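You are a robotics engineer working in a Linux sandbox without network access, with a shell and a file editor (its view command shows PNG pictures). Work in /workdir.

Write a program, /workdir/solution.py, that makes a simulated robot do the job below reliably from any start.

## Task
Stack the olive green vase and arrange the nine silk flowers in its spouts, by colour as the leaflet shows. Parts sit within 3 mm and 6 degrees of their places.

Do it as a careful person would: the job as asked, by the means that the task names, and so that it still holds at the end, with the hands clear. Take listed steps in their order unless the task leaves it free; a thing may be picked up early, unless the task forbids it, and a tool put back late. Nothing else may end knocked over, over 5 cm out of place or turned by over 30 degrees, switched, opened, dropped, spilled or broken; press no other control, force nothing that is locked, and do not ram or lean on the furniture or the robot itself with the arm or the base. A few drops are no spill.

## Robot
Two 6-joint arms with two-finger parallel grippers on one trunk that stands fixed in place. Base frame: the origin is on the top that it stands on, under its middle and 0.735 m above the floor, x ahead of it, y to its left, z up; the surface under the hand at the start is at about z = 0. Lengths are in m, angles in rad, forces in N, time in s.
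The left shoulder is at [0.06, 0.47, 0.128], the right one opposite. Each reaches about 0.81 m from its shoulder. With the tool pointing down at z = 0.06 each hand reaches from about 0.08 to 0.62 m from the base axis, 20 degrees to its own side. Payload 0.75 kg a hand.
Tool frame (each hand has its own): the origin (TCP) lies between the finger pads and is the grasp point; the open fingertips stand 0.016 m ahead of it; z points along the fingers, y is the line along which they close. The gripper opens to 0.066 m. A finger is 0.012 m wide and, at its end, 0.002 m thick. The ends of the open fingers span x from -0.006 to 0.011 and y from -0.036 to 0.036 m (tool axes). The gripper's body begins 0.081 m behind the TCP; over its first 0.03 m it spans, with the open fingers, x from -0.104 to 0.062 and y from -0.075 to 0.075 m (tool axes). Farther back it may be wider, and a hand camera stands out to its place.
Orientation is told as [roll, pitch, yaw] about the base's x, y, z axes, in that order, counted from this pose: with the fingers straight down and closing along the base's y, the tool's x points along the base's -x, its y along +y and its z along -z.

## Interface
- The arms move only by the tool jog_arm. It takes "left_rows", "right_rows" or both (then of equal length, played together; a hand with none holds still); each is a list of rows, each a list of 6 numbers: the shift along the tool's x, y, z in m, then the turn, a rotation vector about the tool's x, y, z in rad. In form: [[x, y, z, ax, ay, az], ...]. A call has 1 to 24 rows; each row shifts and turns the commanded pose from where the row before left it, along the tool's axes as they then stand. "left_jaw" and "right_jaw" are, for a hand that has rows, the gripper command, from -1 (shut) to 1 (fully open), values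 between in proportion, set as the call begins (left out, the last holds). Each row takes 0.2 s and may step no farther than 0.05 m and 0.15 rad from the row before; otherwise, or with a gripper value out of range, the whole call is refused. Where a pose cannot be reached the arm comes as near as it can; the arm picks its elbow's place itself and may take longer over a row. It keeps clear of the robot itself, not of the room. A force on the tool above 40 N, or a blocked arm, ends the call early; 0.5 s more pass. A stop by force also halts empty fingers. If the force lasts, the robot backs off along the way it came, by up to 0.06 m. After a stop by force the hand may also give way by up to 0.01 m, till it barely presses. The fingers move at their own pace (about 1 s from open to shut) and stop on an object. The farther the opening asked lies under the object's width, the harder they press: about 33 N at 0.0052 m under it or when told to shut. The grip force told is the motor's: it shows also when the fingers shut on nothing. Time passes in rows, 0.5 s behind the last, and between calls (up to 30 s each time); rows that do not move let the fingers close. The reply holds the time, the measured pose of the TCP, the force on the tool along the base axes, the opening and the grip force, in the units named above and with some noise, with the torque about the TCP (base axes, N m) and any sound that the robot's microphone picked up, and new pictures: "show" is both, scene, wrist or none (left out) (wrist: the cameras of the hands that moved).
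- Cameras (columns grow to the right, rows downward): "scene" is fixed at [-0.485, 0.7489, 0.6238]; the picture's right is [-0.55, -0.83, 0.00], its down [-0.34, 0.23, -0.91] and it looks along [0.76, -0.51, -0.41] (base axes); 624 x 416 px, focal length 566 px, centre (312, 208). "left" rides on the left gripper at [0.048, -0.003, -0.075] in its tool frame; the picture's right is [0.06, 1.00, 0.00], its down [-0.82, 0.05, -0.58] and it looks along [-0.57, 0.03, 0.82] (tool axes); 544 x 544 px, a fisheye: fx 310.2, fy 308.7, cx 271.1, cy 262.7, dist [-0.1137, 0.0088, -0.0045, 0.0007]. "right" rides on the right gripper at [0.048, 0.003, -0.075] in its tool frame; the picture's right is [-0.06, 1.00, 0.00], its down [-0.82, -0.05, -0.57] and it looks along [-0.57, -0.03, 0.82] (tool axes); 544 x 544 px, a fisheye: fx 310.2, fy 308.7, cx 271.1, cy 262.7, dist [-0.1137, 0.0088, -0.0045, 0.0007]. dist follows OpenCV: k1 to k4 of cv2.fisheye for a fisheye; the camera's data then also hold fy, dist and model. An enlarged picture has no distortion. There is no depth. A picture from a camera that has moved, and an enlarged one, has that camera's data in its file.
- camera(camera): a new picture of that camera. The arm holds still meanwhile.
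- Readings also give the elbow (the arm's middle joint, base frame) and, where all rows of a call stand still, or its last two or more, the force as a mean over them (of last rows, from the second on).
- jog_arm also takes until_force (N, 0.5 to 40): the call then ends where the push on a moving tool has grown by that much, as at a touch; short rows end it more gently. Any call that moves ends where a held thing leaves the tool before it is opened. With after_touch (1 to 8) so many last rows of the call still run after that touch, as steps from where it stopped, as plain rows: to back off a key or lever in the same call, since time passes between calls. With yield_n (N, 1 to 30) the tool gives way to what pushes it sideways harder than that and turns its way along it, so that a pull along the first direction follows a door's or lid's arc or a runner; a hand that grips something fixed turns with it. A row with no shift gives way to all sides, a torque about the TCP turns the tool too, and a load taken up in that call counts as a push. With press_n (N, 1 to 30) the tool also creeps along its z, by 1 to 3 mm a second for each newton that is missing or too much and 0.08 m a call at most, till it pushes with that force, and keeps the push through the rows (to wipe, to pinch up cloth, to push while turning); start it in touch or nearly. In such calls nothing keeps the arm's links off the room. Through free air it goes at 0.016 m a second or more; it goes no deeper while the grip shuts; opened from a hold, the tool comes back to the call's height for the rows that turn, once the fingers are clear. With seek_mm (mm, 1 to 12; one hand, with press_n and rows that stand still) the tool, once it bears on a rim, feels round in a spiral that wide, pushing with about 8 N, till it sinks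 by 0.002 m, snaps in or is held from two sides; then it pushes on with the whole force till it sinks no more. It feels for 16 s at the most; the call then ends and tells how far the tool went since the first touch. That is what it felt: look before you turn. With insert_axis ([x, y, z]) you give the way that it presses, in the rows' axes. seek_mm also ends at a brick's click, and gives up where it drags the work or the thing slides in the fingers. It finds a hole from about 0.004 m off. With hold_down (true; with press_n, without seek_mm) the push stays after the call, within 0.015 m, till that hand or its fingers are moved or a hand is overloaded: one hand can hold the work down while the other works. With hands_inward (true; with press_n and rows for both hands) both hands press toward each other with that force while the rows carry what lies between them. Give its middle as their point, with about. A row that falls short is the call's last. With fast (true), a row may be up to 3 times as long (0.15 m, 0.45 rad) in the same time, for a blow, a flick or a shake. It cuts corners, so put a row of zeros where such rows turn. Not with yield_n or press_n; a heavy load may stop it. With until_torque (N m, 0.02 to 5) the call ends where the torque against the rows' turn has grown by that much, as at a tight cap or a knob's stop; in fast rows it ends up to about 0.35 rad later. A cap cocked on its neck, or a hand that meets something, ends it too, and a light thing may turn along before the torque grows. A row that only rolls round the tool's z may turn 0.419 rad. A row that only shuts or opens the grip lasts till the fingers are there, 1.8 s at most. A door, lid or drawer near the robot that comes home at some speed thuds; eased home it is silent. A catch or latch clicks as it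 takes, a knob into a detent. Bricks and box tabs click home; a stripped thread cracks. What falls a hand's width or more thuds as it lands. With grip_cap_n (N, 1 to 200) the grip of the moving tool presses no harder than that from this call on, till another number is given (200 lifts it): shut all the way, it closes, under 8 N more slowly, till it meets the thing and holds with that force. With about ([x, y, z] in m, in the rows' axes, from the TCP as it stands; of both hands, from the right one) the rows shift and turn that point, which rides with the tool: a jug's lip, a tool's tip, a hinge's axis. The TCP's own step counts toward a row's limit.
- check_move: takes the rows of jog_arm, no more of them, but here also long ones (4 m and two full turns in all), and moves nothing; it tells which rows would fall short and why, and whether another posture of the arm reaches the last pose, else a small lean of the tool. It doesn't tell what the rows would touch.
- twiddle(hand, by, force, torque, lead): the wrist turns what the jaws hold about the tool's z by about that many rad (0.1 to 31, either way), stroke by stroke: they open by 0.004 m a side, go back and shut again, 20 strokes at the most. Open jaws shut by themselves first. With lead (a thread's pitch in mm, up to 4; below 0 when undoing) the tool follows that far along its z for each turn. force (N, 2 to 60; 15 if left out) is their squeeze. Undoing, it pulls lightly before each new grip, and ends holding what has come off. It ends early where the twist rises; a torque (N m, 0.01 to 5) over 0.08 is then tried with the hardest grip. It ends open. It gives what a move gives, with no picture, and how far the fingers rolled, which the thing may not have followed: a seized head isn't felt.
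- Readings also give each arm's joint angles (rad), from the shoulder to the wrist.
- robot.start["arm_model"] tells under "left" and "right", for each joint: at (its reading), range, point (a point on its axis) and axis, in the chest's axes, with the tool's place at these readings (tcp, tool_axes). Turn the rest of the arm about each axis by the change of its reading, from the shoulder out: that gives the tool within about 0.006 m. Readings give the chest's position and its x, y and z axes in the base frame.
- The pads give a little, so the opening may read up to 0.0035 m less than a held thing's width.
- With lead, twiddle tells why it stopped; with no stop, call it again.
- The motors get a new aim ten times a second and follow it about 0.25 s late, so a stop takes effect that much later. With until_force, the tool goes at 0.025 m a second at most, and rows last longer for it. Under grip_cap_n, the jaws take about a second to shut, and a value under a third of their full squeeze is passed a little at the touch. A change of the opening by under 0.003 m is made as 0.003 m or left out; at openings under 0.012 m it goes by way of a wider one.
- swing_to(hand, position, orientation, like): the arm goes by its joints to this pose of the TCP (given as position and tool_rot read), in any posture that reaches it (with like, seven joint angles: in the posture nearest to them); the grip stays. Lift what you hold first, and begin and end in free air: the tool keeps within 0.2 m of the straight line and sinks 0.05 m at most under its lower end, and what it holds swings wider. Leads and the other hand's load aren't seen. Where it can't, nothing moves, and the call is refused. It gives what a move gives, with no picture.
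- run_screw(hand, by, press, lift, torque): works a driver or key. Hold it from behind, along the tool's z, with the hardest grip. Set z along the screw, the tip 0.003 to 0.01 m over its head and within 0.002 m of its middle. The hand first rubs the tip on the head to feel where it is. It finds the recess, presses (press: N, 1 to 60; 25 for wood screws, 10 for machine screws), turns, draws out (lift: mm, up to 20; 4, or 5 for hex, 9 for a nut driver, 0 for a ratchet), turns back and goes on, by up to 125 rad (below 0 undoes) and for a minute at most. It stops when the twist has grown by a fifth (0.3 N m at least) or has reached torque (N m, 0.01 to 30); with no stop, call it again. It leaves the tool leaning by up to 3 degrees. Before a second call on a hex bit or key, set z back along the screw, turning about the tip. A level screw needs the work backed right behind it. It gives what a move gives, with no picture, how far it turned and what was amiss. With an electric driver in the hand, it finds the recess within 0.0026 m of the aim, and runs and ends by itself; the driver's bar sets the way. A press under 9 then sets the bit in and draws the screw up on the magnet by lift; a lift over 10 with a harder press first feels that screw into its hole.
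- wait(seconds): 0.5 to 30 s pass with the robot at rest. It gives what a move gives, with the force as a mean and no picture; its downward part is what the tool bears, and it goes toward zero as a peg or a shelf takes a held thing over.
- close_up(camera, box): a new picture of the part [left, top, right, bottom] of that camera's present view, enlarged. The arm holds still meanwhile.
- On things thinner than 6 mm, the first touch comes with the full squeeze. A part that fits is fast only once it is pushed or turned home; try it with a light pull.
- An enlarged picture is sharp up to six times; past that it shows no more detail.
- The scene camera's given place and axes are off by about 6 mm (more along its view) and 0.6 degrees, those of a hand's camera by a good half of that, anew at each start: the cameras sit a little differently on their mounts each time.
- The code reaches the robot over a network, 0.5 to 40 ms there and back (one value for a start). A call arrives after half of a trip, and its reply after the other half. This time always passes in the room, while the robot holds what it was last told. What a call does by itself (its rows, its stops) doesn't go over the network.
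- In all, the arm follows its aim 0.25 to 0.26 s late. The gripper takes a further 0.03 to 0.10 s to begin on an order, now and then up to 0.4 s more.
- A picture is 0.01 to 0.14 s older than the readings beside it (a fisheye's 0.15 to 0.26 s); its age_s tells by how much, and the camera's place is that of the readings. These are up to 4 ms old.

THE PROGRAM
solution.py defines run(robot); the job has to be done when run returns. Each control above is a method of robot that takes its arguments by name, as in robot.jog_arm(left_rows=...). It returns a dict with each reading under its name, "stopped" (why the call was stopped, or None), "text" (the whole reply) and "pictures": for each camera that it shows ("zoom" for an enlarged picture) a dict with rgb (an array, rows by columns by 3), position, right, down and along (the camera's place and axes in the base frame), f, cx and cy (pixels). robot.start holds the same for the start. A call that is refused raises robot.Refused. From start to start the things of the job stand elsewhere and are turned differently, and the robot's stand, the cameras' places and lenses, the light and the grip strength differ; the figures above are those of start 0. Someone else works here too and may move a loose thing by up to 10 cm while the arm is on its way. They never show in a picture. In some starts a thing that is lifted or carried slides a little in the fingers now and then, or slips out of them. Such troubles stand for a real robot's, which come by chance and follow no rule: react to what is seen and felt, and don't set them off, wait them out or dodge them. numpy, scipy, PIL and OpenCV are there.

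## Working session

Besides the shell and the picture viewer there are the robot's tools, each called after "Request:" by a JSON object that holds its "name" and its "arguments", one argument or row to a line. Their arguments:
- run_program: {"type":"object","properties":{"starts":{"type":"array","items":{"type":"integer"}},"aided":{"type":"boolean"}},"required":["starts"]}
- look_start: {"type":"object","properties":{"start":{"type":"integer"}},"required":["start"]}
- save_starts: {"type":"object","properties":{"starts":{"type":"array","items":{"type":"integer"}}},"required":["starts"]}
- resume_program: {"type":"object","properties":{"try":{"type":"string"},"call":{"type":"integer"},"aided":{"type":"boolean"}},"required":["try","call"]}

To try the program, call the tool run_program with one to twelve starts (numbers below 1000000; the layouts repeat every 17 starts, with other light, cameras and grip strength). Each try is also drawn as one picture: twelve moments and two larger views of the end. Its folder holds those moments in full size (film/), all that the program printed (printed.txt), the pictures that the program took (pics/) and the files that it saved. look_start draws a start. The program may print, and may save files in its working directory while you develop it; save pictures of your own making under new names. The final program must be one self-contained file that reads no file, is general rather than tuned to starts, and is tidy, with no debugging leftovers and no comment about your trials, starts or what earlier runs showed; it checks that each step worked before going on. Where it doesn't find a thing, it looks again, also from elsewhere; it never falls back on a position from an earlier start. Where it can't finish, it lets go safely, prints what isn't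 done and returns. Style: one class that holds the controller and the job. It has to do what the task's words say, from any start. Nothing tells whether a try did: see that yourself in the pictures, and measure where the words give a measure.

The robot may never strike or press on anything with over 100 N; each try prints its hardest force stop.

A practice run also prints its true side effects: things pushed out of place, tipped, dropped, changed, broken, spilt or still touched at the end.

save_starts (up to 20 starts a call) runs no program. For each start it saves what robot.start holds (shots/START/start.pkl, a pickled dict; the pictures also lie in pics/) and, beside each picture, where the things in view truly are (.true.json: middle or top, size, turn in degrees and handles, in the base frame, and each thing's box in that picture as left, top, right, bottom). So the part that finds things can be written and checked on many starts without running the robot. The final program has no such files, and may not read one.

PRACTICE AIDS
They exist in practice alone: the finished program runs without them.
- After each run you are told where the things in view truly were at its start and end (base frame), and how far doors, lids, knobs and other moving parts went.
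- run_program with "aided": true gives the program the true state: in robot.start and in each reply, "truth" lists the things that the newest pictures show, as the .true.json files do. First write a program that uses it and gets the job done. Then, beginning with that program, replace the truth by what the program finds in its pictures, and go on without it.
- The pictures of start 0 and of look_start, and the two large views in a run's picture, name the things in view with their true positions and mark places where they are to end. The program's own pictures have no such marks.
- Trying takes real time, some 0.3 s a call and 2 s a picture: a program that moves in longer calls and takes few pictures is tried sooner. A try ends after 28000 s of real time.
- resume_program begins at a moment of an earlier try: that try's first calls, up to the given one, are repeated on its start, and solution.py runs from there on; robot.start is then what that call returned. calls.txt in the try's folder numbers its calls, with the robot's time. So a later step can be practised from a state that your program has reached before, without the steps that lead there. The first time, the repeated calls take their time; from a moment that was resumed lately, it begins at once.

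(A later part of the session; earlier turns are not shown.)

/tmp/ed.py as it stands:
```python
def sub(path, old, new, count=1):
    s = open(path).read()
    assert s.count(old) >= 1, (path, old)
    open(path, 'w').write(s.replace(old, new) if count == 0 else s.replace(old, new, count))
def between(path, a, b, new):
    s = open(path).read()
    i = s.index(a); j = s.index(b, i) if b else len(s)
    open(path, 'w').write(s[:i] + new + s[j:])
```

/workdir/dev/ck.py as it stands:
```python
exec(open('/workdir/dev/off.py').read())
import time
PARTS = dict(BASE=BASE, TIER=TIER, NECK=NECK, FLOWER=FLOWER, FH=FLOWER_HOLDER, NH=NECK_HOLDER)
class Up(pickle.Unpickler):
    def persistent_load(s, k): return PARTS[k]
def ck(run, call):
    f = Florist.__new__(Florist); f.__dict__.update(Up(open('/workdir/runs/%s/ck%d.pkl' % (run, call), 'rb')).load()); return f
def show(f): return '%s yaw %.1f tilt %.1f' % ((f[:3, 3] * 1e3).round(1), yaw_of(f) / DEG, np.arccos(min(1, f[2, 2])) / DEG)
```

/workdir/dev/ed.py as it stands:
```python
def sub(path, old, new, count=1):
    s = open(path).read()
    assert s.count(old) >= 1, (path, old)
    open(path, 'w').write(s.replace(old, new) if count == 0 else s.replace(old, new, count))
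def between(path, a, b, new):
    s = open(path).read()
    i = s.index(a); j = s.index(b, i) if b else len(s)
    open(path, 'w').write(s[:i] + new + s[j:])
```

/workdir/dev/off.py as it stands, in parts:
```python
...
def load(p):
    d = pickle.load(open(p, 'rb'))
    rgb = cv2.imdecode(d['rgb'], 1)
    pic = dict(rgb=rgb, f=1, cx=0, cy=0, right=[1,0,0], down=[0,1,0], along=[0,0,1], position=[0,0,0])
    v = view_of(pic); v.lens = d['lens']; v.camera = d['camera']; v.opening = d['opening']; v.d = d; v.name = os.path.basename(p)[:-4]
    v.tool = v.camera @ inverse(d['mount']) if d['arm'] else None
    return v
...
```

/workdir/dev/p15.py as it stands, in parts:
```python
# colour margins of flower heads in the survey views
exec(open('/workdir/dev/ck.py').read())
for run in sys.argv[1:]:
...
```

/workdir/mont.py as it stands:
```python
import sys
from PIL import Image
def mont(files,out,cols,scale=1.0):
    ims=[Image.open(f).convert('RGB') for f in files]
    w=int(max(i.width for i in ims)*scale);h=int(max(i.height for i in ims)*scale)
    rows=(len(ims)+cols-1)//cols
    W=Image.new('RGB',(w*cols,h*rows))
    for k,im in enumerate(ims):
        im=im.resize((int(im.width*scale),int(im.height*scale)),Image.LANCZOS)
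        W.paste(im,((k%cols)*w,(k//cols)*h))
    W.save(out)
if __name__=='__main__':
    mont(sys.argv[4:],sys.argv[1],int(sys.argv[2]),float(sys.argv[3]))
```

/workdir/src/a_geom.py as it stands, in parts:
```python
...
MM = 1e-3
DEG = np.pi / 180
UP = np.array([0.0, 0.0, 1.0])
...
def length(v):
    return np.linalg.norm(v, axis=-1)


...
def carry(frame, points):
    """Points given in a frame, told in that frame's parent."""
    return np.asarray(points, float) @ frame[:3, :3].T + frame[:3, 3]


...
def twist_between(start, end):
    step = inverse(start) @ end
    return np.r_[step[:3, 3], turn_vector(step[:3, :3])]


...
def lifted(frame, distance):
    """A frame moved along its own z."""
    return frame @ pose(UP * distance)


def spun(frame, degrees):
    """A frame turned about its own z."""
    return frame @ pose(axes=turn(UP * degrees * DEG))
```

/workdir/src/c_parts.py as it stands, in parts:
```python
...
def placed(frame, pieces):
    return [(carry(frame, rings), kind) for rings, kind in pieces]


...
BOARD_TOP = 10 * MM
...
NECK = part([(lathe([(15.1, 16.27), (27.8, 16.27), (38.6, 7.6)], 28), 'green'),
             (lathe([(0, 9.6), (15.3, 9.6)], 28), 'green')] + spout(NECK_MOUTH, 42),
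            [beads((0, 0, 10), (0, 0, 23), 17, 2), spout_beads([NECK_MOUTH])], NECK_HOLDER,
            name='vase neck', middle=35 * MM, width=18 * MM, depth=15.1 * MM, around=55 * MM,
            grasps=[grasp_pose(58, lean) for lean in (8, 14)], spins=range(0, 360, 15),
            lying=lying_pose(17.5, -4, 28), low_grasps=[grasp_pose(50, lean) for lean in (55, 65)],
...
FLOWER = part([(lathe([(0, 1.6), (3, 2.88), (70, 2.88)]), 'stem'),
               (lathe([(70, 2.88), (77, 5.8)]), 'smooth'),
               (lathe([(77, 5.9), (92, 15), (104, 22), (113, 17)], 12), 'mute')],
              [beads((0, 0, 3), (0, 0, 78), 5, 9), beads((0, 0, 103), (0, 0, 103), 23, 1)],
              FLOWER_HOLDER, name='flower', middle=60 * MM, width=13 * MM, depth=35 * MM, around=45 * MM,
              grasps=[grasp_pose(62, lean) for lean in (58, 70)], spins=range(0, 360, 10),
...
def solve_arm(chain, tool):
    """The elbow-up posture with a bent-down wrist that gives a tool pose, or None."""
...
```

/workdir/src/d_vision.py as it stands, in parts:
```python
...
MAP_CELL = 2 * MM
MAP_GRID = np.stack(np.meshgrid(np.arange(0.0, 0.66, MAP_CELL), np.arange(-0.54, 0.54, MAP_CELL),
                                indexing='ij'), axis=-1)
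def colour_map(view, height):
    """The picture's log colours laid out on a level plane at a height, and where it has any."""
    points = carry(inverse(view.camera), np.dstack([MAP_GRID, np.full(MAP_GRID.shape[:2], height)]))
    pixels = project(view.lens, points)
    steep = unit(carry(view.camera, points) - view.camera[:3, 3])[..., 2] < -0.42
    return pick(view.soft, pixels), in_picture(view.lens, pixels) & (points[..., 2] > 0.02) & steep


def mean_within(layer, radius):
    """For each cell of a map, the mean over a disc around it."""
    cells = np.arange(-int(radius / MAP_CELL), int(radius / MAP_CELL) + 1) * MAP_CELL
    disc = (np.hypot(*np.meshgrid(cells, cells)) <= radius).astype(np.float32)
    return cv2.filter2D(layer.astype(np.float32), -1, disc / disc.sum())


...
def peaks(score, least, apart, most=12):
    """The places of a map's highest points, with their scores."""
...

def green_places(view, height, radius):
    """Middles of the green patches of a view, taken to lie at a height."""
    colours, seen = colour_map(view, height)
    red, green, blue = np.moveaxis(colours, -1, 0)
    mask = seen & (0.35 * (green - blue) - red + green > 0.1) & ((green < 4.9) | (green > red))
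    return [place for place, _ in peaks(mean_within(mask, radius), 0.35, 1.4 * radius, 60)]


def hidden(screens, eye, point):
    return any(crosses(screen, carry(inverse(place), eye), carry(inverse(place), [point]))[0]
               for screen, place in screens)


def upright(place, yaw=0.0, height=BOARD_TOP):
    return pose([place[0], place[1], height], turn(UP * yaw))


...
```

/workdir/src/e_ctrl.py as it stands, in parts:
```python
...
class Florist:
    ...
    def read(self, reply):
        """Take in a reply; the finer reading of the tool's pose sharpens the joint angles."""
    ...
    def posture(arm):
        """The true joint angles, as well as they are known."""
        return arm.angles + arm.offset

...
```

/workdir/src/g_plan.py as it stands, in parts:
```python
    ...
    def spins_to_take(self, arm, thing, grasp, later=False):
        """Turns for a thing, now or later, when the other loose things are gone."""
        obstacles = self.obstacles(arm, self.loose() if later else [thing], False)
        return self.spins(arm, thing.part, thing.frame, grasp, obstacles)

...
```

Request:
{"name": "run_program", "arguments": {
  "starts": [36,39]
}}

```text
start 36: the program ran to its end; ended at 777 s after 563 calls; force stops 0; side effects: none; picture: runs/031_start36/film.png
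truly, at the start (base frame, m): vase tier middle [0.186, 0.137, 0.057], turned -78.0 degrees; vase neck middle [0.254, -0.206, 0.047], turned -78.0 degrees; silk marigold middle [0.344, 0.309, 0.067], turned -78.0 degrees; silk marigold middle [0.362, -0.229, 0.067], turned -78.0 degrees; silk marigold middle [0.292, -0.336, 0.067], turned -78.0 degrees; silk marigold middle [0.281, 0.198, 0.067], turned -78.0 degrees; silk daisy middle [0.458, -0.301, 0.067], turned -78.0 degrees; silk daisy middle [0.158, 0.269, 0.067], turned -78.0 degrees; silk daisy middle [0.251, 0.289, 0.067], turned -78.0 degrees; silk daisy middle [0.458, -0.205, 0.067], turned -78.0 degrees; silk marigold middle [0.373, 0.218, 0.067], turned -78.0 degrees; spouted vase middle [0.252, -0.028, 0.059], turned -78.0 degrees; flower kit board middle [0.335, -0.01, 0.02], turned -78.0 degrees
truly, at the end (base frame, m): vase tier middle [0.253, -0.027, 0.115], turned -79.0 degrees; vase neck middle [0.252, -0.026, 0.161], turned -25.0 degrees; silk marigold middle [0.25, -0.025, 0.221], turned -95.0 degrees; silk marigold middle [0.2, -0.108, 0.12], turned -59.0 degrees; silk marigold middle [0.333, -0.079, 0.121], turned -122.0 degrees; silk marigold middle [0.305, 0.053, 0.121], turned -169.0 degrees; silk daisy middle [0.3, -0.058, 0.179], turned -114.0 degrees; silk daisy middle [0.284, 0.02, 0.179], turned -54.0 degrees; silk daisy middle [0.205, 0.005, 0.179], turned -93.0 degrees; silk daisy middle [0.221, -0.074, 0.179], turned -176.0 degrees; silk marigold middle [0.172, 0.025, 0.12], turned -78.0 degrees; spouted vase middle [0.252, -0.027, 0.059], turned -78.0 degrees; colour fan deck middle [0.25, -0.625, 0.009], turned -4.0 degrees; leaflet middle [0.587, 0.489, 0.133], turned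 -95.0 degrees; flower kit board middle [0.335, -0.01, 0.02], turned -78.0 degrees
The vase is stacked and the nine flowers are arranged.

start 39: the program ran to its end; ended at 789 s after 566 calls; force stops 0; side effects: none; picture: runs/031_start39/film.png
truly, at the start (base frame, m): vase tier middle [0.186, 0.137, 0.057], turned -78.0 degrees; vase neck middle [0.254, -0.206, 0.047], turned -78.0 degrees; silk marigold middle [0.344, 0.309, 0.067], turned -78.0 degrees; silk marigold middle [0.362, -0.229, 0.067], turned -78.0 degrees; silk marigold middle [0.292, -0.336, 0.067], turned -78.0 degrees; silk marigold middle [0.281, 0.198, 0.067], turned -78.0 degrees; silk daisy middle [0.458, -0.301, 0.067], turned -78.0 degrees; silk daisy middle [0.158, 0.269, 0.067], turned -78.0 degrees; silk daisy middle [0.251, 0.289, 0.067], turned -78.0 degrees; silk daisy middle [0.458, -0.205, 0.067], turned -78.0 degrees; silk marigold middle [0.373, 0.218, 0.067], turned -78.0 degrees; spouted vase middle [0.252, -0.028, 0.059], turned -78.0 degrees; flower kit board middle [0.335, -0.01, 0.02], turned -78.0 degrees; leaflet middle [0.553, 0.508, 0.133], turned -83.0 degrees
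truly, at the end (base frame, m): vase tier middle [0.253, -0.027, 0.115], turned -78.0 degrees; vase neck middle [0.253, -0.027, 0.161], turned -33.0 degrees; silk marigold middle [0.254, -0.029, 0.221], turned -110.0 degrees; silk marigold middle [0.201, -0.108, 0.121], turned -54.0 degrees; silk marigold middle [0.333, -0.079, 0.121], turned -122.0 degrees; silk marigold middle [0.304, 0.053, 0.121], turned -177.0 degrees; silk daisy middle [0.3, -0.058, 0.179], turned -108.0 degrees; silk daisy middle [0.284, 0.02, 0.179], turned 163.0 degrees; silk daisy middle [0.205, 0.004, 0.179], turned -108.0 degrees; silk daisy middle [0.222, -0.075, 0.179], turned -174.0 degrees; silk marigold middle [0.172, 0.025, 0.12], turned -74.0 degrees; spouted vase middle [0.252, -0.027, 0.059], turned -78.0 degrees; leaflet middle [0.553, 0.508, 0.133], turned -83.0 degrees; colour fan deck middle [0.25, -0.625, 0.009], turned -4.0 degrees; flower kit board middle [0.335, -0.01, 0.02], turned -78.0 degrees
Setback: the flower may have shifted in the fingers
The vase is stacked and the nine flowers are arranged.
```

```bash
cd /workdir && cp -r src src_031 && grep -v "LOCATE\|SIGHT" runs/031_start36/log.txt | cut -c1-190 | tail -70; echo; grep -B3 -A8 "SETBACK" runs/031_start39/log.txt | cut -c1-200; tail -14 runs/031_start39/log.txt | cut -c1-150
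```

```text
  88  213s   LOWERED True [ 1.  -0.1 -1.1] err [0. 0. 0.] F [-0.2, 1.0, 10.6]
  95  219s   CHECK 2 left 0.0 0.86/337 0.72/364 
  95  220s CHOSE 3 right None slot [  0.    0.  114.1] thing [ 249.8 -199.7   10. ]
 113  241s   LOAD pad [0.1 0.  0. ] lean 14.2 side 0.4 -> pad [-0.8  0.2 -0.8] lean 14.1 side 1.1 0.78/269 o15.8
 116  248s   LOAD pad [0.1 0.  0. ] lean 14.2 side 0.4 -> pad [-0.5  0.2 -0.6] lean 13.9 side 1.0 0.78/269 o15.8
 127  263s   LOWERED True [ 1.4 -0.5 -2.4] err [0. 0. 0.] F [0.0, 0.1, 8.8]
 133  268s   CHECK 3 right 1.8 0.75/743 0.89/113 
 133  269s CHOSE 4 left orange slot [  0.    0.  153.1] thing [341.8 305.4  10. ]
 153  292s   LOAD pad [ 0.4 -0.   1. ] lean 57.5 side -0.0 -> pad [0.3 0.5 0.9] lean 57.5 side -0.1 0.85/247 o5.3
 156  302s   LOAD pad [ 0.4 -0.   1. ] lean 57.5 side -0.0 -> pad [0.6 0.1 1.1] lean 57.7 side -0.3 0.98/248 o5.3
 172  322s   LOWERED True [ 0.8  0.5 -1.9] err [0. 0. 0.] F [2.7, -0.5, 7.5]
 178  329s   CHECK 4 left -0.6 0.77/448 0.76/42 
 178  330s CHOSE 5 right white slot [ 21.4 -21.4 116.7] thing [ 455.4 -300.3   10. ]
 196  355s   LOAD pad [-0.  -0.  -0.1] lean 58.1 side 0.1 -> pad [ 0.5 -0.   0.1] lean 58.2 side -0.2 1.00/248 o4.7
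 199  363s   LOAD pad [-0.  -0.  -0.1] lean 58.1 side 0.1 -> pad [0.4 0.  0.1] lean 58.2 side -0.2 1.00/248 o4.7
 216  382s   LOWERED True [ 2.3  0.5 -2.2] err [0. 0. 0.] F [2.7, -2.8, 9.3]
 222  388s   CHECK 5 right -0.0 0.90/603 1.00/37 
 222  389s CHOSE 5 left white slot [-21.4  21.4 116.7] thing [248.9 286.1  10. ]
 242  414s   LOAD pad [0.1 0.  0.1] lean 58.4 side -0.2 -> pad [-0.5  0.  -0.1] lean 58.1 side -0.4 1.00/245 o5.0
 245  421s   LOAD pad [0.1 0.  0.1] lean 58.4 side -0.2 -> pad [1.  0.6 0.4] lean 58.6 side 0.3 0.92/251 o5.0
 261  441s   LOWERED True [ 2.4  1.2 -2.5] err [0. 0. 0.] F [-3.3, -0.6, 8.4]
 267  446s   CHECK 5 left -0.5 0.78/686 0.86/37 
 267  447s CHOSE 5 left white slot [ 21.4  21.4 116.7] thing [157.4 266.9  10. ]
 285  467s   LOAD pad [0.2 0.  0.3] lean 58.4 side -0.2 -> pad [-0.3 -0.   0.1] lean 58.1 side -0.6 0.91/246 o5.0
 287  472s   LOAD pad [0.2 0.  0.3] lean 58.4 side -0.2 -> pad [-0.1  0.2 -0. ] lean 58.5 side -0.3 0.96/247 o5.0
 304  497s   LOWERED True [ 1.5  0.6 -2.1] err [0. 0. 0.] F [0.1, 3.2, 9.4]
 310  503s   CHECK 5 left -0.1 0.81/555 0.98/44 
 310  503s CHOSE 5 right white slot [-21.4 -21.4 116.7] thing [ 454.  -205.4   10. ]
 329  530s   LOAD pad [-0.2 -0.  -0.1] lean 58.0 side 0.2 -> pad [-1.  -0.  -0.3] lean 57.8 side -0.3 1.00/246 o5.0
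 333  544s   LOAD pad [-0.2 -0.  -0.1] lean 58.0 side 0.2 -> pad [-0.9  0.  -0.3] lean 57.6 side -0.3 0.94/246 o5.0
 349  563s   LOWERED True [ 1.3  1.4 -0. ] err [0. 0. 0.] F [-2.8, -8.7, 4.0]
 355  569s   CHECK 5 right 0.3 0.83/573 0.90/39 
 355  571s CHOSE 6 left orange slot [-41.7  41.7  65.2] thing [370.7 217.2  10. ]
 375  598s   LOAD pad [0.1 0.  0.7] lean 57.9 side 0.1 -> pad [-1.1  0.   0.4] lean 57.5 side -0.1 1.00/244 o5.0
 379  623s   LOAD pad [0.1 0.  0.7] lean 57.9 side 0.1 -> pad [-0.6 -0.1  0.4] lean 57.8 side -0.4 0.89/247 o5.0
 397  657s   LOWERED True [ 1.6 -0.7 -1.9] err [0. 0. 0.] F [-5.2, 9.2, 8.4]
 403  667s   CHECK 6 left -0.1 0.67/515 0.91/45 
 403  668s CHOSE 6 left yellow slot [41.7 41.7 65.2] thing [277.6 195.8  10. ]
 421  699s   LOAD pad [1.2 0.  0.8] lean 57.8 side -0.2 -> pad [ 1.3 -0.3  0.9] lean 57.9 side 0.8 1.00/247 o6.8
 425  716s   LOAD pad [1.2 0.  0.8] lean 57.8 side -0.2 -> pad [0.2 0.  0.5] lean 57.4 side -0.2 0.92/243 o5.3
 441  735s   LOWERED True [ 2.7  0.7 -1.8] err [0. 0. 0.] F [-3.0, 8.3, 6.1]
 447  740s   CHECK 6 left 0.5 0.81/522 0.95/44 
 447  741s CHOSE 6 right yellow slot [-41.7 -41.7  65.2] thing [ 358.2 -230.2   10. ]
 466  764s   LOAD pad [0.4 0.  0.8] lean 57.8 side -0.1 -> pad [0.6 0.1 1. ] lean 57.8 side 0.1 1.00/248 o5.9
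 468  769s   LOAD pad [0.4 0.  0.8] lean 57.8 side -0.1 -> pad [ 0.2 -0.3  0.7] lean 57.6 side -0.4 0.98/246 o5.0
 484  796s   LOWERED True [ 1.2 -0.8 -1.7] err [0. 0. 0.] F [-7.9, -10.9, 8.8]
 490  803s   CHECK 6 right 0.8 0.83/665 0.90/42 
 490  803s CHOSE 6 right orange slot [ 41.7 -41.7  65.2] thing [ 288.1 -336.7   10. ]
 508  822s   LOAD pad [1.2 0.  1. ] lean 58.1 side -0.2 -> pad [1. 0. 1.] lean 58.0 side -0.2 1.00/246 o5.9
 510  829s   LOAD pad [1.2 0.  1. ] lean 58.1 side -0.2 -> pad [1. 0. 1.] lean 58.0 side -0.0 1.00/247 o5.9
 527  853s   LOWERED True [ 1.  -1.  -0.6] err [0. 0. 0.] F [5.1, -2.4, 5.0]
 533  860s   CHECK 6 right 0.6 0.83/623 1.00/43 
 538  869s   CHECK 4 left None 0.76/396 0.59/39 
 539  871s   CHECK 5 left None 0.74/568 
 540  873s   CHECK 5 left 0.0 0.79/418 1.00/42 
 541  875s   CHECK 5 left 0.1 0.76/422 0.88/17 
 542  877s   CHECK 5 left 0.3 0.74/456 1.00/44 
 543  879s   CHECK 6 left None 0.79/504 
 544  880s   CHECK 6 left 0.2 0.82/359 0.97/37 
 545  882s   CHECK 6 left inf 0.73/478 0.44/16 
 546  884s   CHECK 6 left 0.3 0.70/365 1.00/42 
 548  890s   CHECK 4 left -0.6 0.77/355 0.98/43 
 549  892s   CHECK 5 left 0.7 0.78/747 0.71/31 
 550  894s   CHECK 6 left None 0.78/512 0.52/27 
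 551  897s   CHECK 6 left -0.5 0.73/579 1.00/43 
 553  902s   CHECK 6 left None 0.76/474 0.55/40 
 558  911s   CHECK 6 right None 0.72/502 1.00/12 
 560  915s   CHECK 6 right None 0.80/517 0.38/13 
 562  920s   CHECK 6 right 0.6 0.76/691 1.00/48 
 563  922s END 0 []

 323  530s   LOCATE [ 457.4 -202.1    5.8] yaw 13.2 tilt 0.7 0.96/238 
 328  534s   LOCATE [ 457.6 -202.1    5.3] yaw 13.2 tilt 0.5 0.94/240 
 337  543s   MOVED pad [0.7 0.  0.9] lean 58.2 side -0.2 -> pad [-2.5  0.  -0.9] lean 57.9 side -0.1 1.00/246 o4.8
 337  543s SETBACK the flower may have shifted in the fingers 
 342  558s   SHOWN  [218.3 205.2 299.8] yaw 49.7 tilt 52.5
 343  561s   EXAMINED pad [-2.5  0.  -0.9] lean 57.9 side -0.1 -> pad [-2.3  0.  -0.5] lean 57.8 side -0.2 1.00/248
 347  576s   LOAD pad [-2.3  0.  -0.5] lean 57.8 side -0.2 -> pad [-2.1  0.1 -0.4] lean 57.7 side -0.0 0.83/248 o4.8
 348  577s   SIGHT [-3.   2.2 64. ] yaw 0.1 tilt 0.5 0.82/352 
 352  582s   SIGHT [ 0.2  0.8 40.6] yaw 0.2 tilt 0.4 0.76/456 
 363  595s   LOWERED True [ 0.5 -0.  -0.7] err [0. 0. 0.] F [-1.7, -8.2, 3.9]
 369  602s   CHECK 5 right 0.1 0.82/578 0.97/39 
 369  603s CHOSE 6 left orange slot [-41.7  41.7  65.2] thing [371.9 219.4  10. ]
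 551  893s   CHECK 4 left 4.2 0.78/651 1.00/35 
 552  895s   CHECK 5 left None 0.77/765 0.75/24 
 553  898s   CHECK 5 left None 0.76/770 0.58/12 
 554  900s   CHECK 5 left -0.3 0.80/628 1.00/40 
 555  901s   CHECK 5 left -0.5 0.79/586 1.00/39 
 556  903s   CHECK 6 left -1.3 0.79/518 0.97/31 
 557  904s   CHECK 6 left -0.2 0.83/450 0.93/28 
 558  905s   CHECK 6 left -0.6 0.79/425 1.00/44 
 559  907s   CHECK 6 left -0.1 0.83/472 1.00/46 
 561  911s   CHECK 4 left -0.1 0.80/387 0.95/39 
 562  912s   CHECK 5 left None 0.82/574 
 563  914s   CHECK 5 left 0.8 0.83/429 1.00/46 
 565  918s   CHECK 5 left -0.2 0.85/760 0.97/29 
 566  920s END 0 []
```

View /workdir/runs/031_start36/film.png

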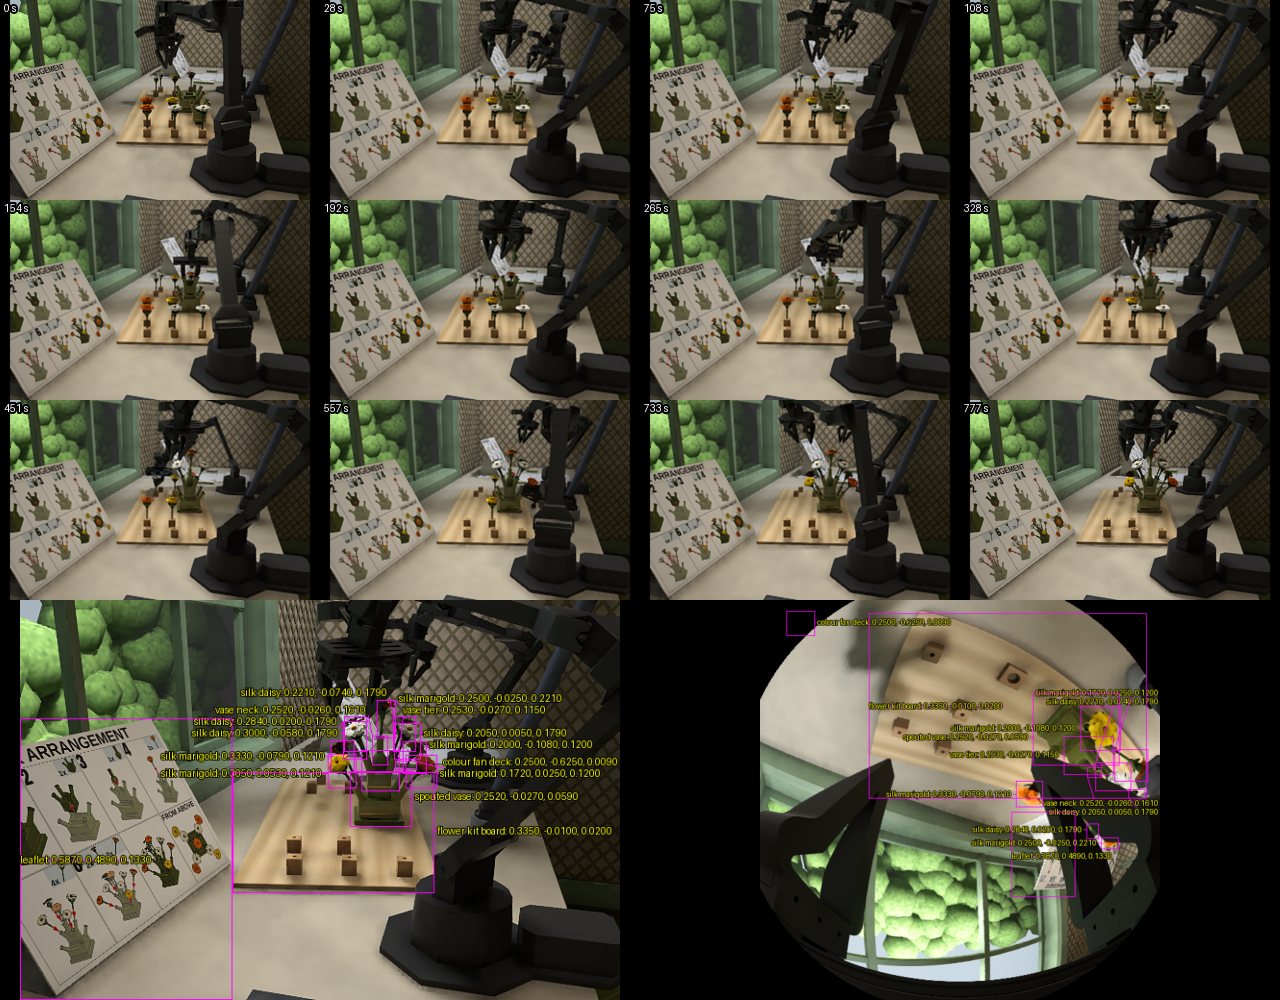

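```bash
cd /workdir && grep -n "" runs/030_start36/log.txt | cut -c1-220 | sed -n '/DROPPED/,$p'; ls runs/030_start36/*.pkl; echo; grep -n "" runs/030_start38/log.txt | cut -c1-220 | tail -12; ls runs/030_start38/*.pkl runs/030_start38/v | tail -40 | tr '\n' ' '
```

```text
18: 116  301s DROPPED
19: 116  301s SETBACK the vase neck has slipped from the fingers 
20: 121  314s   FIND vase neck False 0.35/148
21: 122  318s   FIND vase neck False 0.64/212
22: 125  328s   FIND vase neck False 0.38/113
23: 125  329s   FIND vase neck False 0.38/113
24: 129  344s   FIND vase neck False 0.50/76
25: 130  349s   FIND vase neck [ 342.8 -124.2   24.4] yaw 171.4 tilt 94.3 0.77/132
26: 130  349s SURVEY True or[370, 215] or[341, 308] ye[277, 197] wh[455, -202] wh[455, -299] ye[357, -230] or[288, -338] wh[248, 287] wh[158, 266] ne[343, -124]
27: 130  349s CHOSE 3 left None slot [  0.    0.  114.1] thing [ 342.8 -124.2   24.4]
28: 133  361s   LOCATE [ 336.7 -125.2   26.4] yaw 156.4 tilt 95.2 0.84/159 neck [368, -92, 25] z[-4, 53] y-35 t99
29: 135  363s SETBACK the left arm cannot reach its aim 
30: 139  377s   FIND vase neck False 0.51/78
31: 140  383s   FIND vase neck [ 345.  -126.6   25.5] yaw 171.7 tilt 94.3 0.78/133
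32: 140  383s SURVEY True or[370, 215] or[341, 308] ye[277, 197] wh[455, -202] wh[455, -299] ye[357, -230] or[288, -338] wh[248, 287] wh[158, 266] ne[345, -127]
33: 140  383s CHOSE 3 left None slot [  0.    0.  114.1] thing [ 345.  -126.6   25.5]
34: 143  394s   LOCATE [ 337.7 -125.5   26.6] yaw 156.7 tilt 95.0 0.87/159 neck [368, -92, 25] z[-4, 53] y-35 t99
35: 145  397s SETBACK the left arm cannot reach its aim 
36: 149  412s   FIND vase neck False 0.49/80
37: 150  416s   FIND vase neck [ 342.1 -125.4   26.4] yaw 170.4 tilt 94.1 0.79/133
38: 150  416s SURVEY True or[370, 215] or[341, 308] ye[277, 197] wh[455, -202] wh[455, -299] ye[357, -230] or[288, -338] wh[248, 287] wh[158, 266] ne[342, -125]
39: 150  416s CHOSE 3 left None slot [  0.    0.  114.1] thing [ 342.1 -125.4   26.4]
40: 153  427s   LOCATE [ 335.9 -127.    25.6] yaw 152.4 tilt 93.7 0.78/158 neck [368, -92, 25] z[-4, 53] y-35 t99
41: 155  430s SETBACK the left arm cannot reach its aim 
42: 159  445s   FIND vase neck False 0.49/80
43: 160  449s   FIND vase neck [ 343.2 -125.4   25.5] yaw 171.9 tilt 94.4 0.78/132
44: 160  449s SURVEY True or[370, 215] or[341, 308] ye[277, 197] wh[455, -202] wh[455, -299] ye[357, -230] or[288, -338] wh[248, 287] wh[158, 266] ne[343, -125]
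45: 160  450s CHOSE 3 left None slot [  0.    0.  114.1] thing [ 343.2 -125.4   25.5]
46: 163  461s   LOCATE [ 337.  -125.4   26.7] yaw 156.7 tilt 95.3 0.87/160 neck [368, -92, 25] z[-4, 53] y-35 t99
47: 165  464s SETBACK the left arm cannot reach its aim 
48: 165  464s HALT
runs/030_start36/ck116.pkl
runs/030_start36/ck130.pkl
runs/030_start36/ck135.pkl
runs/030_start36/ck140.pkl
runs/030_start36/ck145.pkl
runs/030_start36/ck150.pkl
runs/030_start36/ck155.pkl
runs/030_start36/ck160.pkl
runs/030_start36/ck165.pkl
runs/030_start36/ck53.pkl
runs/030_start36/ck94.pkl
runs/030_start36/sends.pkl
runs/030_start36/truths.pkl

33: 170  446s   LOWERED True [ 1.6 -0.5 -1. ] err [0. 0. 0.] F [1.3, 2.5, 13.5]
34: 176  456s   CHECK 3 right 0.6 0.77/733 0.82/113 neck [253, -28, 161] z[124, 198] y-37 t0
35: 176  457s CHOSE 4 left orange slot [  0.    0.  153.1] thing [338. 312.  10.]
36: 181  479s   LOCATE [338.3 309.1  11. ] yaw 13.1 tilt 0.7 0.90/184 
37: 183  482s   LOCATE [338.1 309.3  11.3] yaw 13.2 tilt 0.7 0.91/245 
38: 187  487s   LOCATE [337.7 309.6  10.7] yaw 13.3 tilt 0.6 0.89/241 
39: 196  507s   LOAD pad [ 0.5 -0.   0.5] lean 57.8 side 0.1 -> pad [ 0.3 -0.   0.5] lean 57.8 side -0.1 1.00/247 o5.3
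40: 201  527s DROPPED
41: 201  527s SETBACK the flower has slipped from the fingers 
42: 248  683s SURVEY True wh[243, 290] or[369, 219] ye[273, 200] wh[458, -295] wh[455, -199] ye[358, -226] or[293, -332] wh[150, 268]
43: 248  683s SETBACK not found: orange flower 
44: 248  683s HALT
0187.jpg 0187.pkl 0196.jpg 0196.pkl 0206.jpg 0206.pkl 0208.jpg 0208.pkl 0211.jpg 0211.pkl 0213.jpg 0213.pkl 0215.jpg 0215.pkl 0217.jpg 0217.pkl 0219.jpg 0219.pkl 0223.jpg 0223.pkl 0225.jpg 0225.pkl 0227.jpg 0227.pkl 0229.jpg 0229.pkl 0232.jpg 0232.pkl 0234.jpg 0234.pkl 0237.jpg 0237.pkl 0240.jpg 0240.pkl 0243.jpg 0243.pkl 0245.jpg 0245.pkl 0248.jpg 0248.pkl 
```

```bash
cd /workdir && python3 mont.py /tmp/m.png 3 0.8 runs/030_start36/v/0129.jpg runs/030_start36/v/0130.jpg runs/030_start36/v/0133.jpg runs/030_start38/v/0206.jpg runs/030_start38/v/0208.jpg runs/030_start38/v/0219.jpg
```

```text
(no output)
```

View /tmp/m.png

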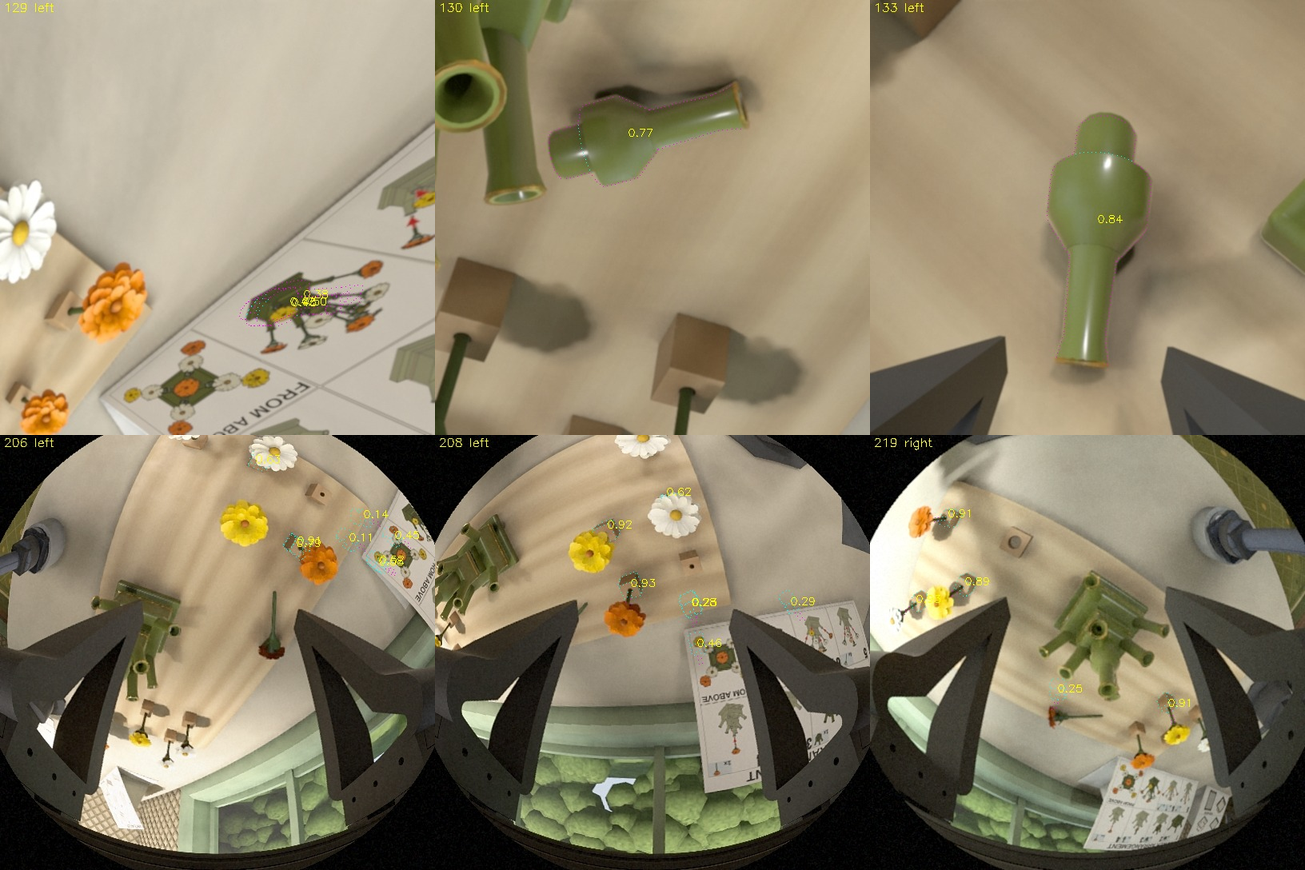

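```bash
cd /workdir && cat > dev/p16.py <<'E'
exec(open('/workdir/dev/ck.py').read())
f = ck('030_start36', 130)
arm = f.arms[0]
neck = [t for t in f.items if t.part is NECK][0]
print(np.round(neck.frame, 3).tolist())
np.set_printoptions(precision=2)
for a in f.arms:
  for g in NECK.low_grasps:
    s = f.spins_to_take(a, neck, g)
    print(a.name, [(round(w, 2), sp) for w, sp in s])
    for w, sp in s[:2]:
        t = spun(neck.frame, sp) @ g
        print('   ', sp, solve_arm(a.chain, lifted(t, -NECK.approach)), solve_arm(a.chain, t), t[:3, 2])
f2 = ck('030_start36', 135)
print(f2.posture(f2.arms[0]), f2.arms[0].chain.limits.T)
n2 = f2.lost[-1]
print(twist_between(neck.frame, n2.frame) / np.repeat([MM, DEG], 3))
E
python3 dev/p16.py
```

```text
[[-0.152, -0.782, 0.605, 0.343], [0.023, 0.609, 0.793, -0.124], [-0.988, 0.134, -0.074, 0.024], [0.0, 0.0, 0.0, 1.0]]
left [(np.float64(-2.61), 345)]
    345 [0.81 0.9  0.86 0.7  1.22 1.5 ] [0.86 0.99 0.8  0.71 1.17 1.51] [-0.3  -0.57 -0.77]
left [(np.float64(-2.99), 345)]
    345 [0.87 0.9  0.77 0.49 1.26 1.66] [0.91 0.99 0.73 0.5  1.21 1.67] [-0.21 -0.46 -0.87]
right []
right []
[0.81 1.09 0.5  0.69 1.46 1.63] [[-3.05 -1.82  0.03 -3.05 -1.83 -3.05]
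 [ 3.05  1.22  3.11  3.05  2.2   3.05]]
[-1.07  4.43 -4.58  3.71  0.16  8.73]
```

```bash
cd /workdir && python3 - <<'E'
exec(open('/workdir/dev/ed.py').read())
between('src/d_vision.py', 'def green_places(', 'def hidden(', '''def green_map(view, height):
    """Where a view shows green, taken to lie at a height."""
    colours, seen = colour_map(view, height)
    red, green, blue = np.moveaxis(colours, -1, 0)
    mask = seen & (0.35 * (green - blue) - red + green > 0.1) & ((green < 4.9) | (green > red))
    return mask.astype(np.float32)


def standing_guesses(green, part):
    """For each green patch of a map, its place and the poses in which a part may stand there."""
    return [(place, [upright(place, yaw * DEG) for yaw in range(0, 90, 15)])
            for place, _ in peaks(mean_within(green, part.patch), 0.35, 1.4 * part.patch, 60)]


def lying_guesses(green, part):
    """The places and poses at which the ground plan of a fallen part fits a map's green patches."""
    yaws, scores = np.arange(0, 360, 8) * DEG, []
    for yaw in yaws:
        plan = np.zeros((81, 81), np.uint8)
        for rings, kind in placed(upright((0, 0), yaw) @ part.lying, part.pieces):
            cells = np.round(rings.reshape(-1, 3)[:, 1::-1] / MAP_CELL + 40).astype(np.int32)
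            if kind != 'mute':
                cv2.fillConvexPoly(plan, cv2.convexHull(cells), 1)
        border = cv2.dilate(plan, np.ones((11, 11))) - cv2.dilate(plan, np.ones((5, 5)))
        scores.append(cv2.filter2D(green, -1, plan / plan.sum() - 2 * border / border.sum()))
    best = yaws[np.argmax(scores, axis=0)]
    return [(place, [upright(place, best[cell_of(place)] + extra * DEG) @ part.lying
                     for extra in (0, 90, 180, 270)])
            for place, _ in peaks(np.max(scores, axis=0), 0.2, 30 * MM, 30)]


''')
sub('src/d_vision.py', 'def mean_within(', '''def cell_of(place):
    return tuple(np.round((place - MAP_GRID[0, 0]) / MAP_CELL).astype(int))


def mean_within(''')
E
cat > dev/p17.py <<'E'
exec(open('/workdir/dev/ck.py').read())
np.set_printoptions(precision=2)
for run, part, tru, lo in (('030_start38', FLOWER, (.435, .093), 202), ('030_start36', NECK, (.368, -.092), 117)):
  for p in sorted(glob.glob('runs/%s/v/*.pkl' % run)):
    if int(p[-8:-4]) < lo: continue
    v = load(p)
    if v.lens.dist is None: continue
    t = time.time()
    h = BOARD_TOP + carry(part.lying, UP * part.middle)[2]
    g = green_map(v, h)
    G = lying_guesses(g, part)
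    print(v.name, '%.1fs' % (time.time() - t), len(G), [(k, (pl * 1e3).round().astype(int).tolist(), round(np.arctan2(*gs[0][1::-1, 2]) / DEG)) for k, (pl, gs) in enumerate(G) if length(pl - tru) < 0.04])
    if v.name in ('0206', '0219'): cv2.imwrite('/tmp/g%s.png' % v.name, (g * 255).astype(np.uint8))
E
python3 dev/p17.py
```

```text
0206 0.5s 30 [(0, [442, 86], -48), (2, [422, 110], -48)]
0208 0.4s 20 []
0211 0.4s 30 [(0, [422, 100], -40), (6, [446, 82], 144), (25, [434, 54], 64)]
0213 0.4s 30 []
0215 0.4s 25 [(2, [420, 98], -32), (3, [446, 82], -32), (14, [432, 54], 64)]
0217 0.4s 30 [(1, [420, 100], 144), (6, [444, 82], 144)]
0219 0.4s 30 [(1, [426, 98], -40), (13, [450, 80], 144), (24, [432, 56], 40)]
0223 0.4s 30 [(2, [448, 80], -48), (3, [420, 112], -48)]
0225 0.4s 27 [(0, [446, 80], -48), (3, [426, 104], 128)]
0227 0.4s 30 [(4, [444, 86], -40)]
0229 0.4s 28 [(0, [416, 114], 136), (1, [444, 86], -40)]
0232 0.4s 27 [(0, [442, 84], -48), (2, [420, 110], 128)]
0234 0.4s 12 [(0, [434, 92], -48), (1, [412, 116], -48), (3, [456, 70], 136)]
0237 0.4s 18 []
0240 0.4s 25 [(9, [430, 96], -40), (12, [466, 76], -24), (17, [432, 66], -160)]
0243 0.4s 21 [(3, [408, 110], 144), (9, [434, 90], 144)]
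0245 0.4s 30 [(0, [422, 102], -40), (5, [446, 80], 136)]
0248 0.3s 9 []
0120 0.4s 13 [(0, [358, -100], 48), (2, [376, -76], -128)]
0124 0.4s 22 [(0, [360, -98], 48), (5, [378, -74], -128)]
0128 0.4s 19 [(0, [360, -100], 56), (13, [374, -72], -120)]
0138 0.4s 16 [(0, [360, -102], 64), (11, [372, -74], -120)]
0148 0.4s 19 [(0, [360, -102], 56), (7, [376, -76], -120)]
0158 0.4s 20 [(0, [360, -102], 56), (8, [376, -76], -120)]
```

```bash
cd /workdir && python3 mont.py /tmp/m.png 2 1.3 /tmp/g0206.png /tmp/g0219.png
```

```text
(no output)
```

View /tmp/m.png

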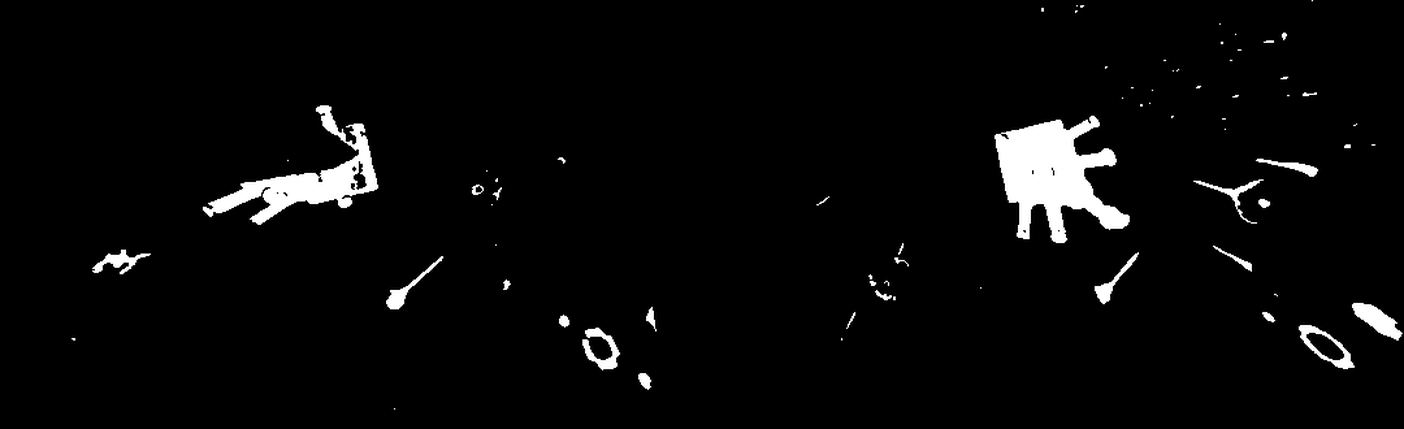

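```bash
cd /workdir && ls runs/031_start39/v | tr '\n' ' ' | sed 's/[0-9]*.pkl//g' | cut -c1-1500; python3 - <<'E'
import cv2, pickle, numpy as np
ims=[]
for p in ('031_start39/v/0342','031_start39/v/0551','031_start39/v/0557','031_start39/v/0559'):
    ims.append(cv2.resize(cv2.imread('runs/%s.jpg'%p),(544,544)))
d=pickle.load(open('runs/030_start38/v/0206.pkl','rb')); im=cv2.imdecode(d['rgb'],1)[...,::-1]
ims.append(cv2.resize(im[180:300,280:400],(544,544),interpolation=cv2.INTER_CUBIC))
d=pickle.load(open('runs/030_start38/v/0219.pkl','rb')); im=cv2.imdecode(d['rgb'],1)[...,::-1]
ims.append(cv2.resize(im[300:400,205:305],(544,544),interpolation=cv2.INTER_CUBIC))
cv2.imwrite('/tmp/m.png',np.vstack([np.hstack(ims[:3]),np.hstack(ims[3:])]))
E
```

```text
0001.jpg  0002.jpg  0005.jpg  0006.jpg  0008.jpg  0010.jpg  0012.jpg  0014.jpg  0016.jpg  0021.jpg  0023.jpg  0025.jpg  0027.jpg  0029.jpg  0031.jpg  0032.jpg  0034.jpg  0035.jpg  0038.jpg  0040.jpg  0042.jpg  0043.jpg  0045.jpg  0047.jpg  0051.jpg  0053.jpg  0055.jpg  0061.jpg  0067.jpg  0070.jpg  0071.jpg  0077.jpg  0090.jpg  0094.jpg  0097.jpg  0101.jpg  0108.jpg  0111.jpg  0112.jpg  0117.jpg  0131.jpg  0136.jpg  0138.jpg  0142.jpg  0151.jpg  0154.jpg  0155.jpg  0159.jpg  0176.jpg  0180.jpg  0182.jpg  0186.jpg  0195.jpg  0198.jpg  0199.jpg  0206.jpg  0224.jpg  0229.jpg  0232.jpg  0236.jpg  0245.jpg  0248.jpg  0249.jpg  0254.jpg  0271.jpg  0275.jpg  0277.jpg  0281.jpg  0290.jpg  0294.jpg  0295.jpg  0299.jpg  0316.jpg  0321.jpg  0323.jpg  0328.jpg  0337.jpg  0342.jpg  0343.jpg  0347.jpg  0348.jpg  0352.jpg  0369.jpg  0374.jpg  0376.jpg  0380.jpg  0389.jpg  0393.jpg  0394.jpg  0398.jpg  0415.jpg  0418.jpg  0421.jpg  0425.jpg  0434.jpg  0438.jpg  0439.jpg  0442.jpg  0459.jpg  0464.jpg  0466.jpg  0470.jpg  0479.jpg  0481.jpg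  0482.jpg  0486.jpg  0503.jpg  0506.jpg  0508.jpg  0512.jpg  0521.jpg  0523.jpg  0524.jpg  0529.jpg  0546.jpg  0551.jpg  0552.jpg  0553.jpg  0554.jpg  0555.jpg  0556.jpg  0557.jpg  0558.jpg  0559.jpg  0561.jpg  0562.jpg  0563.jpg  0565.jpg  
```

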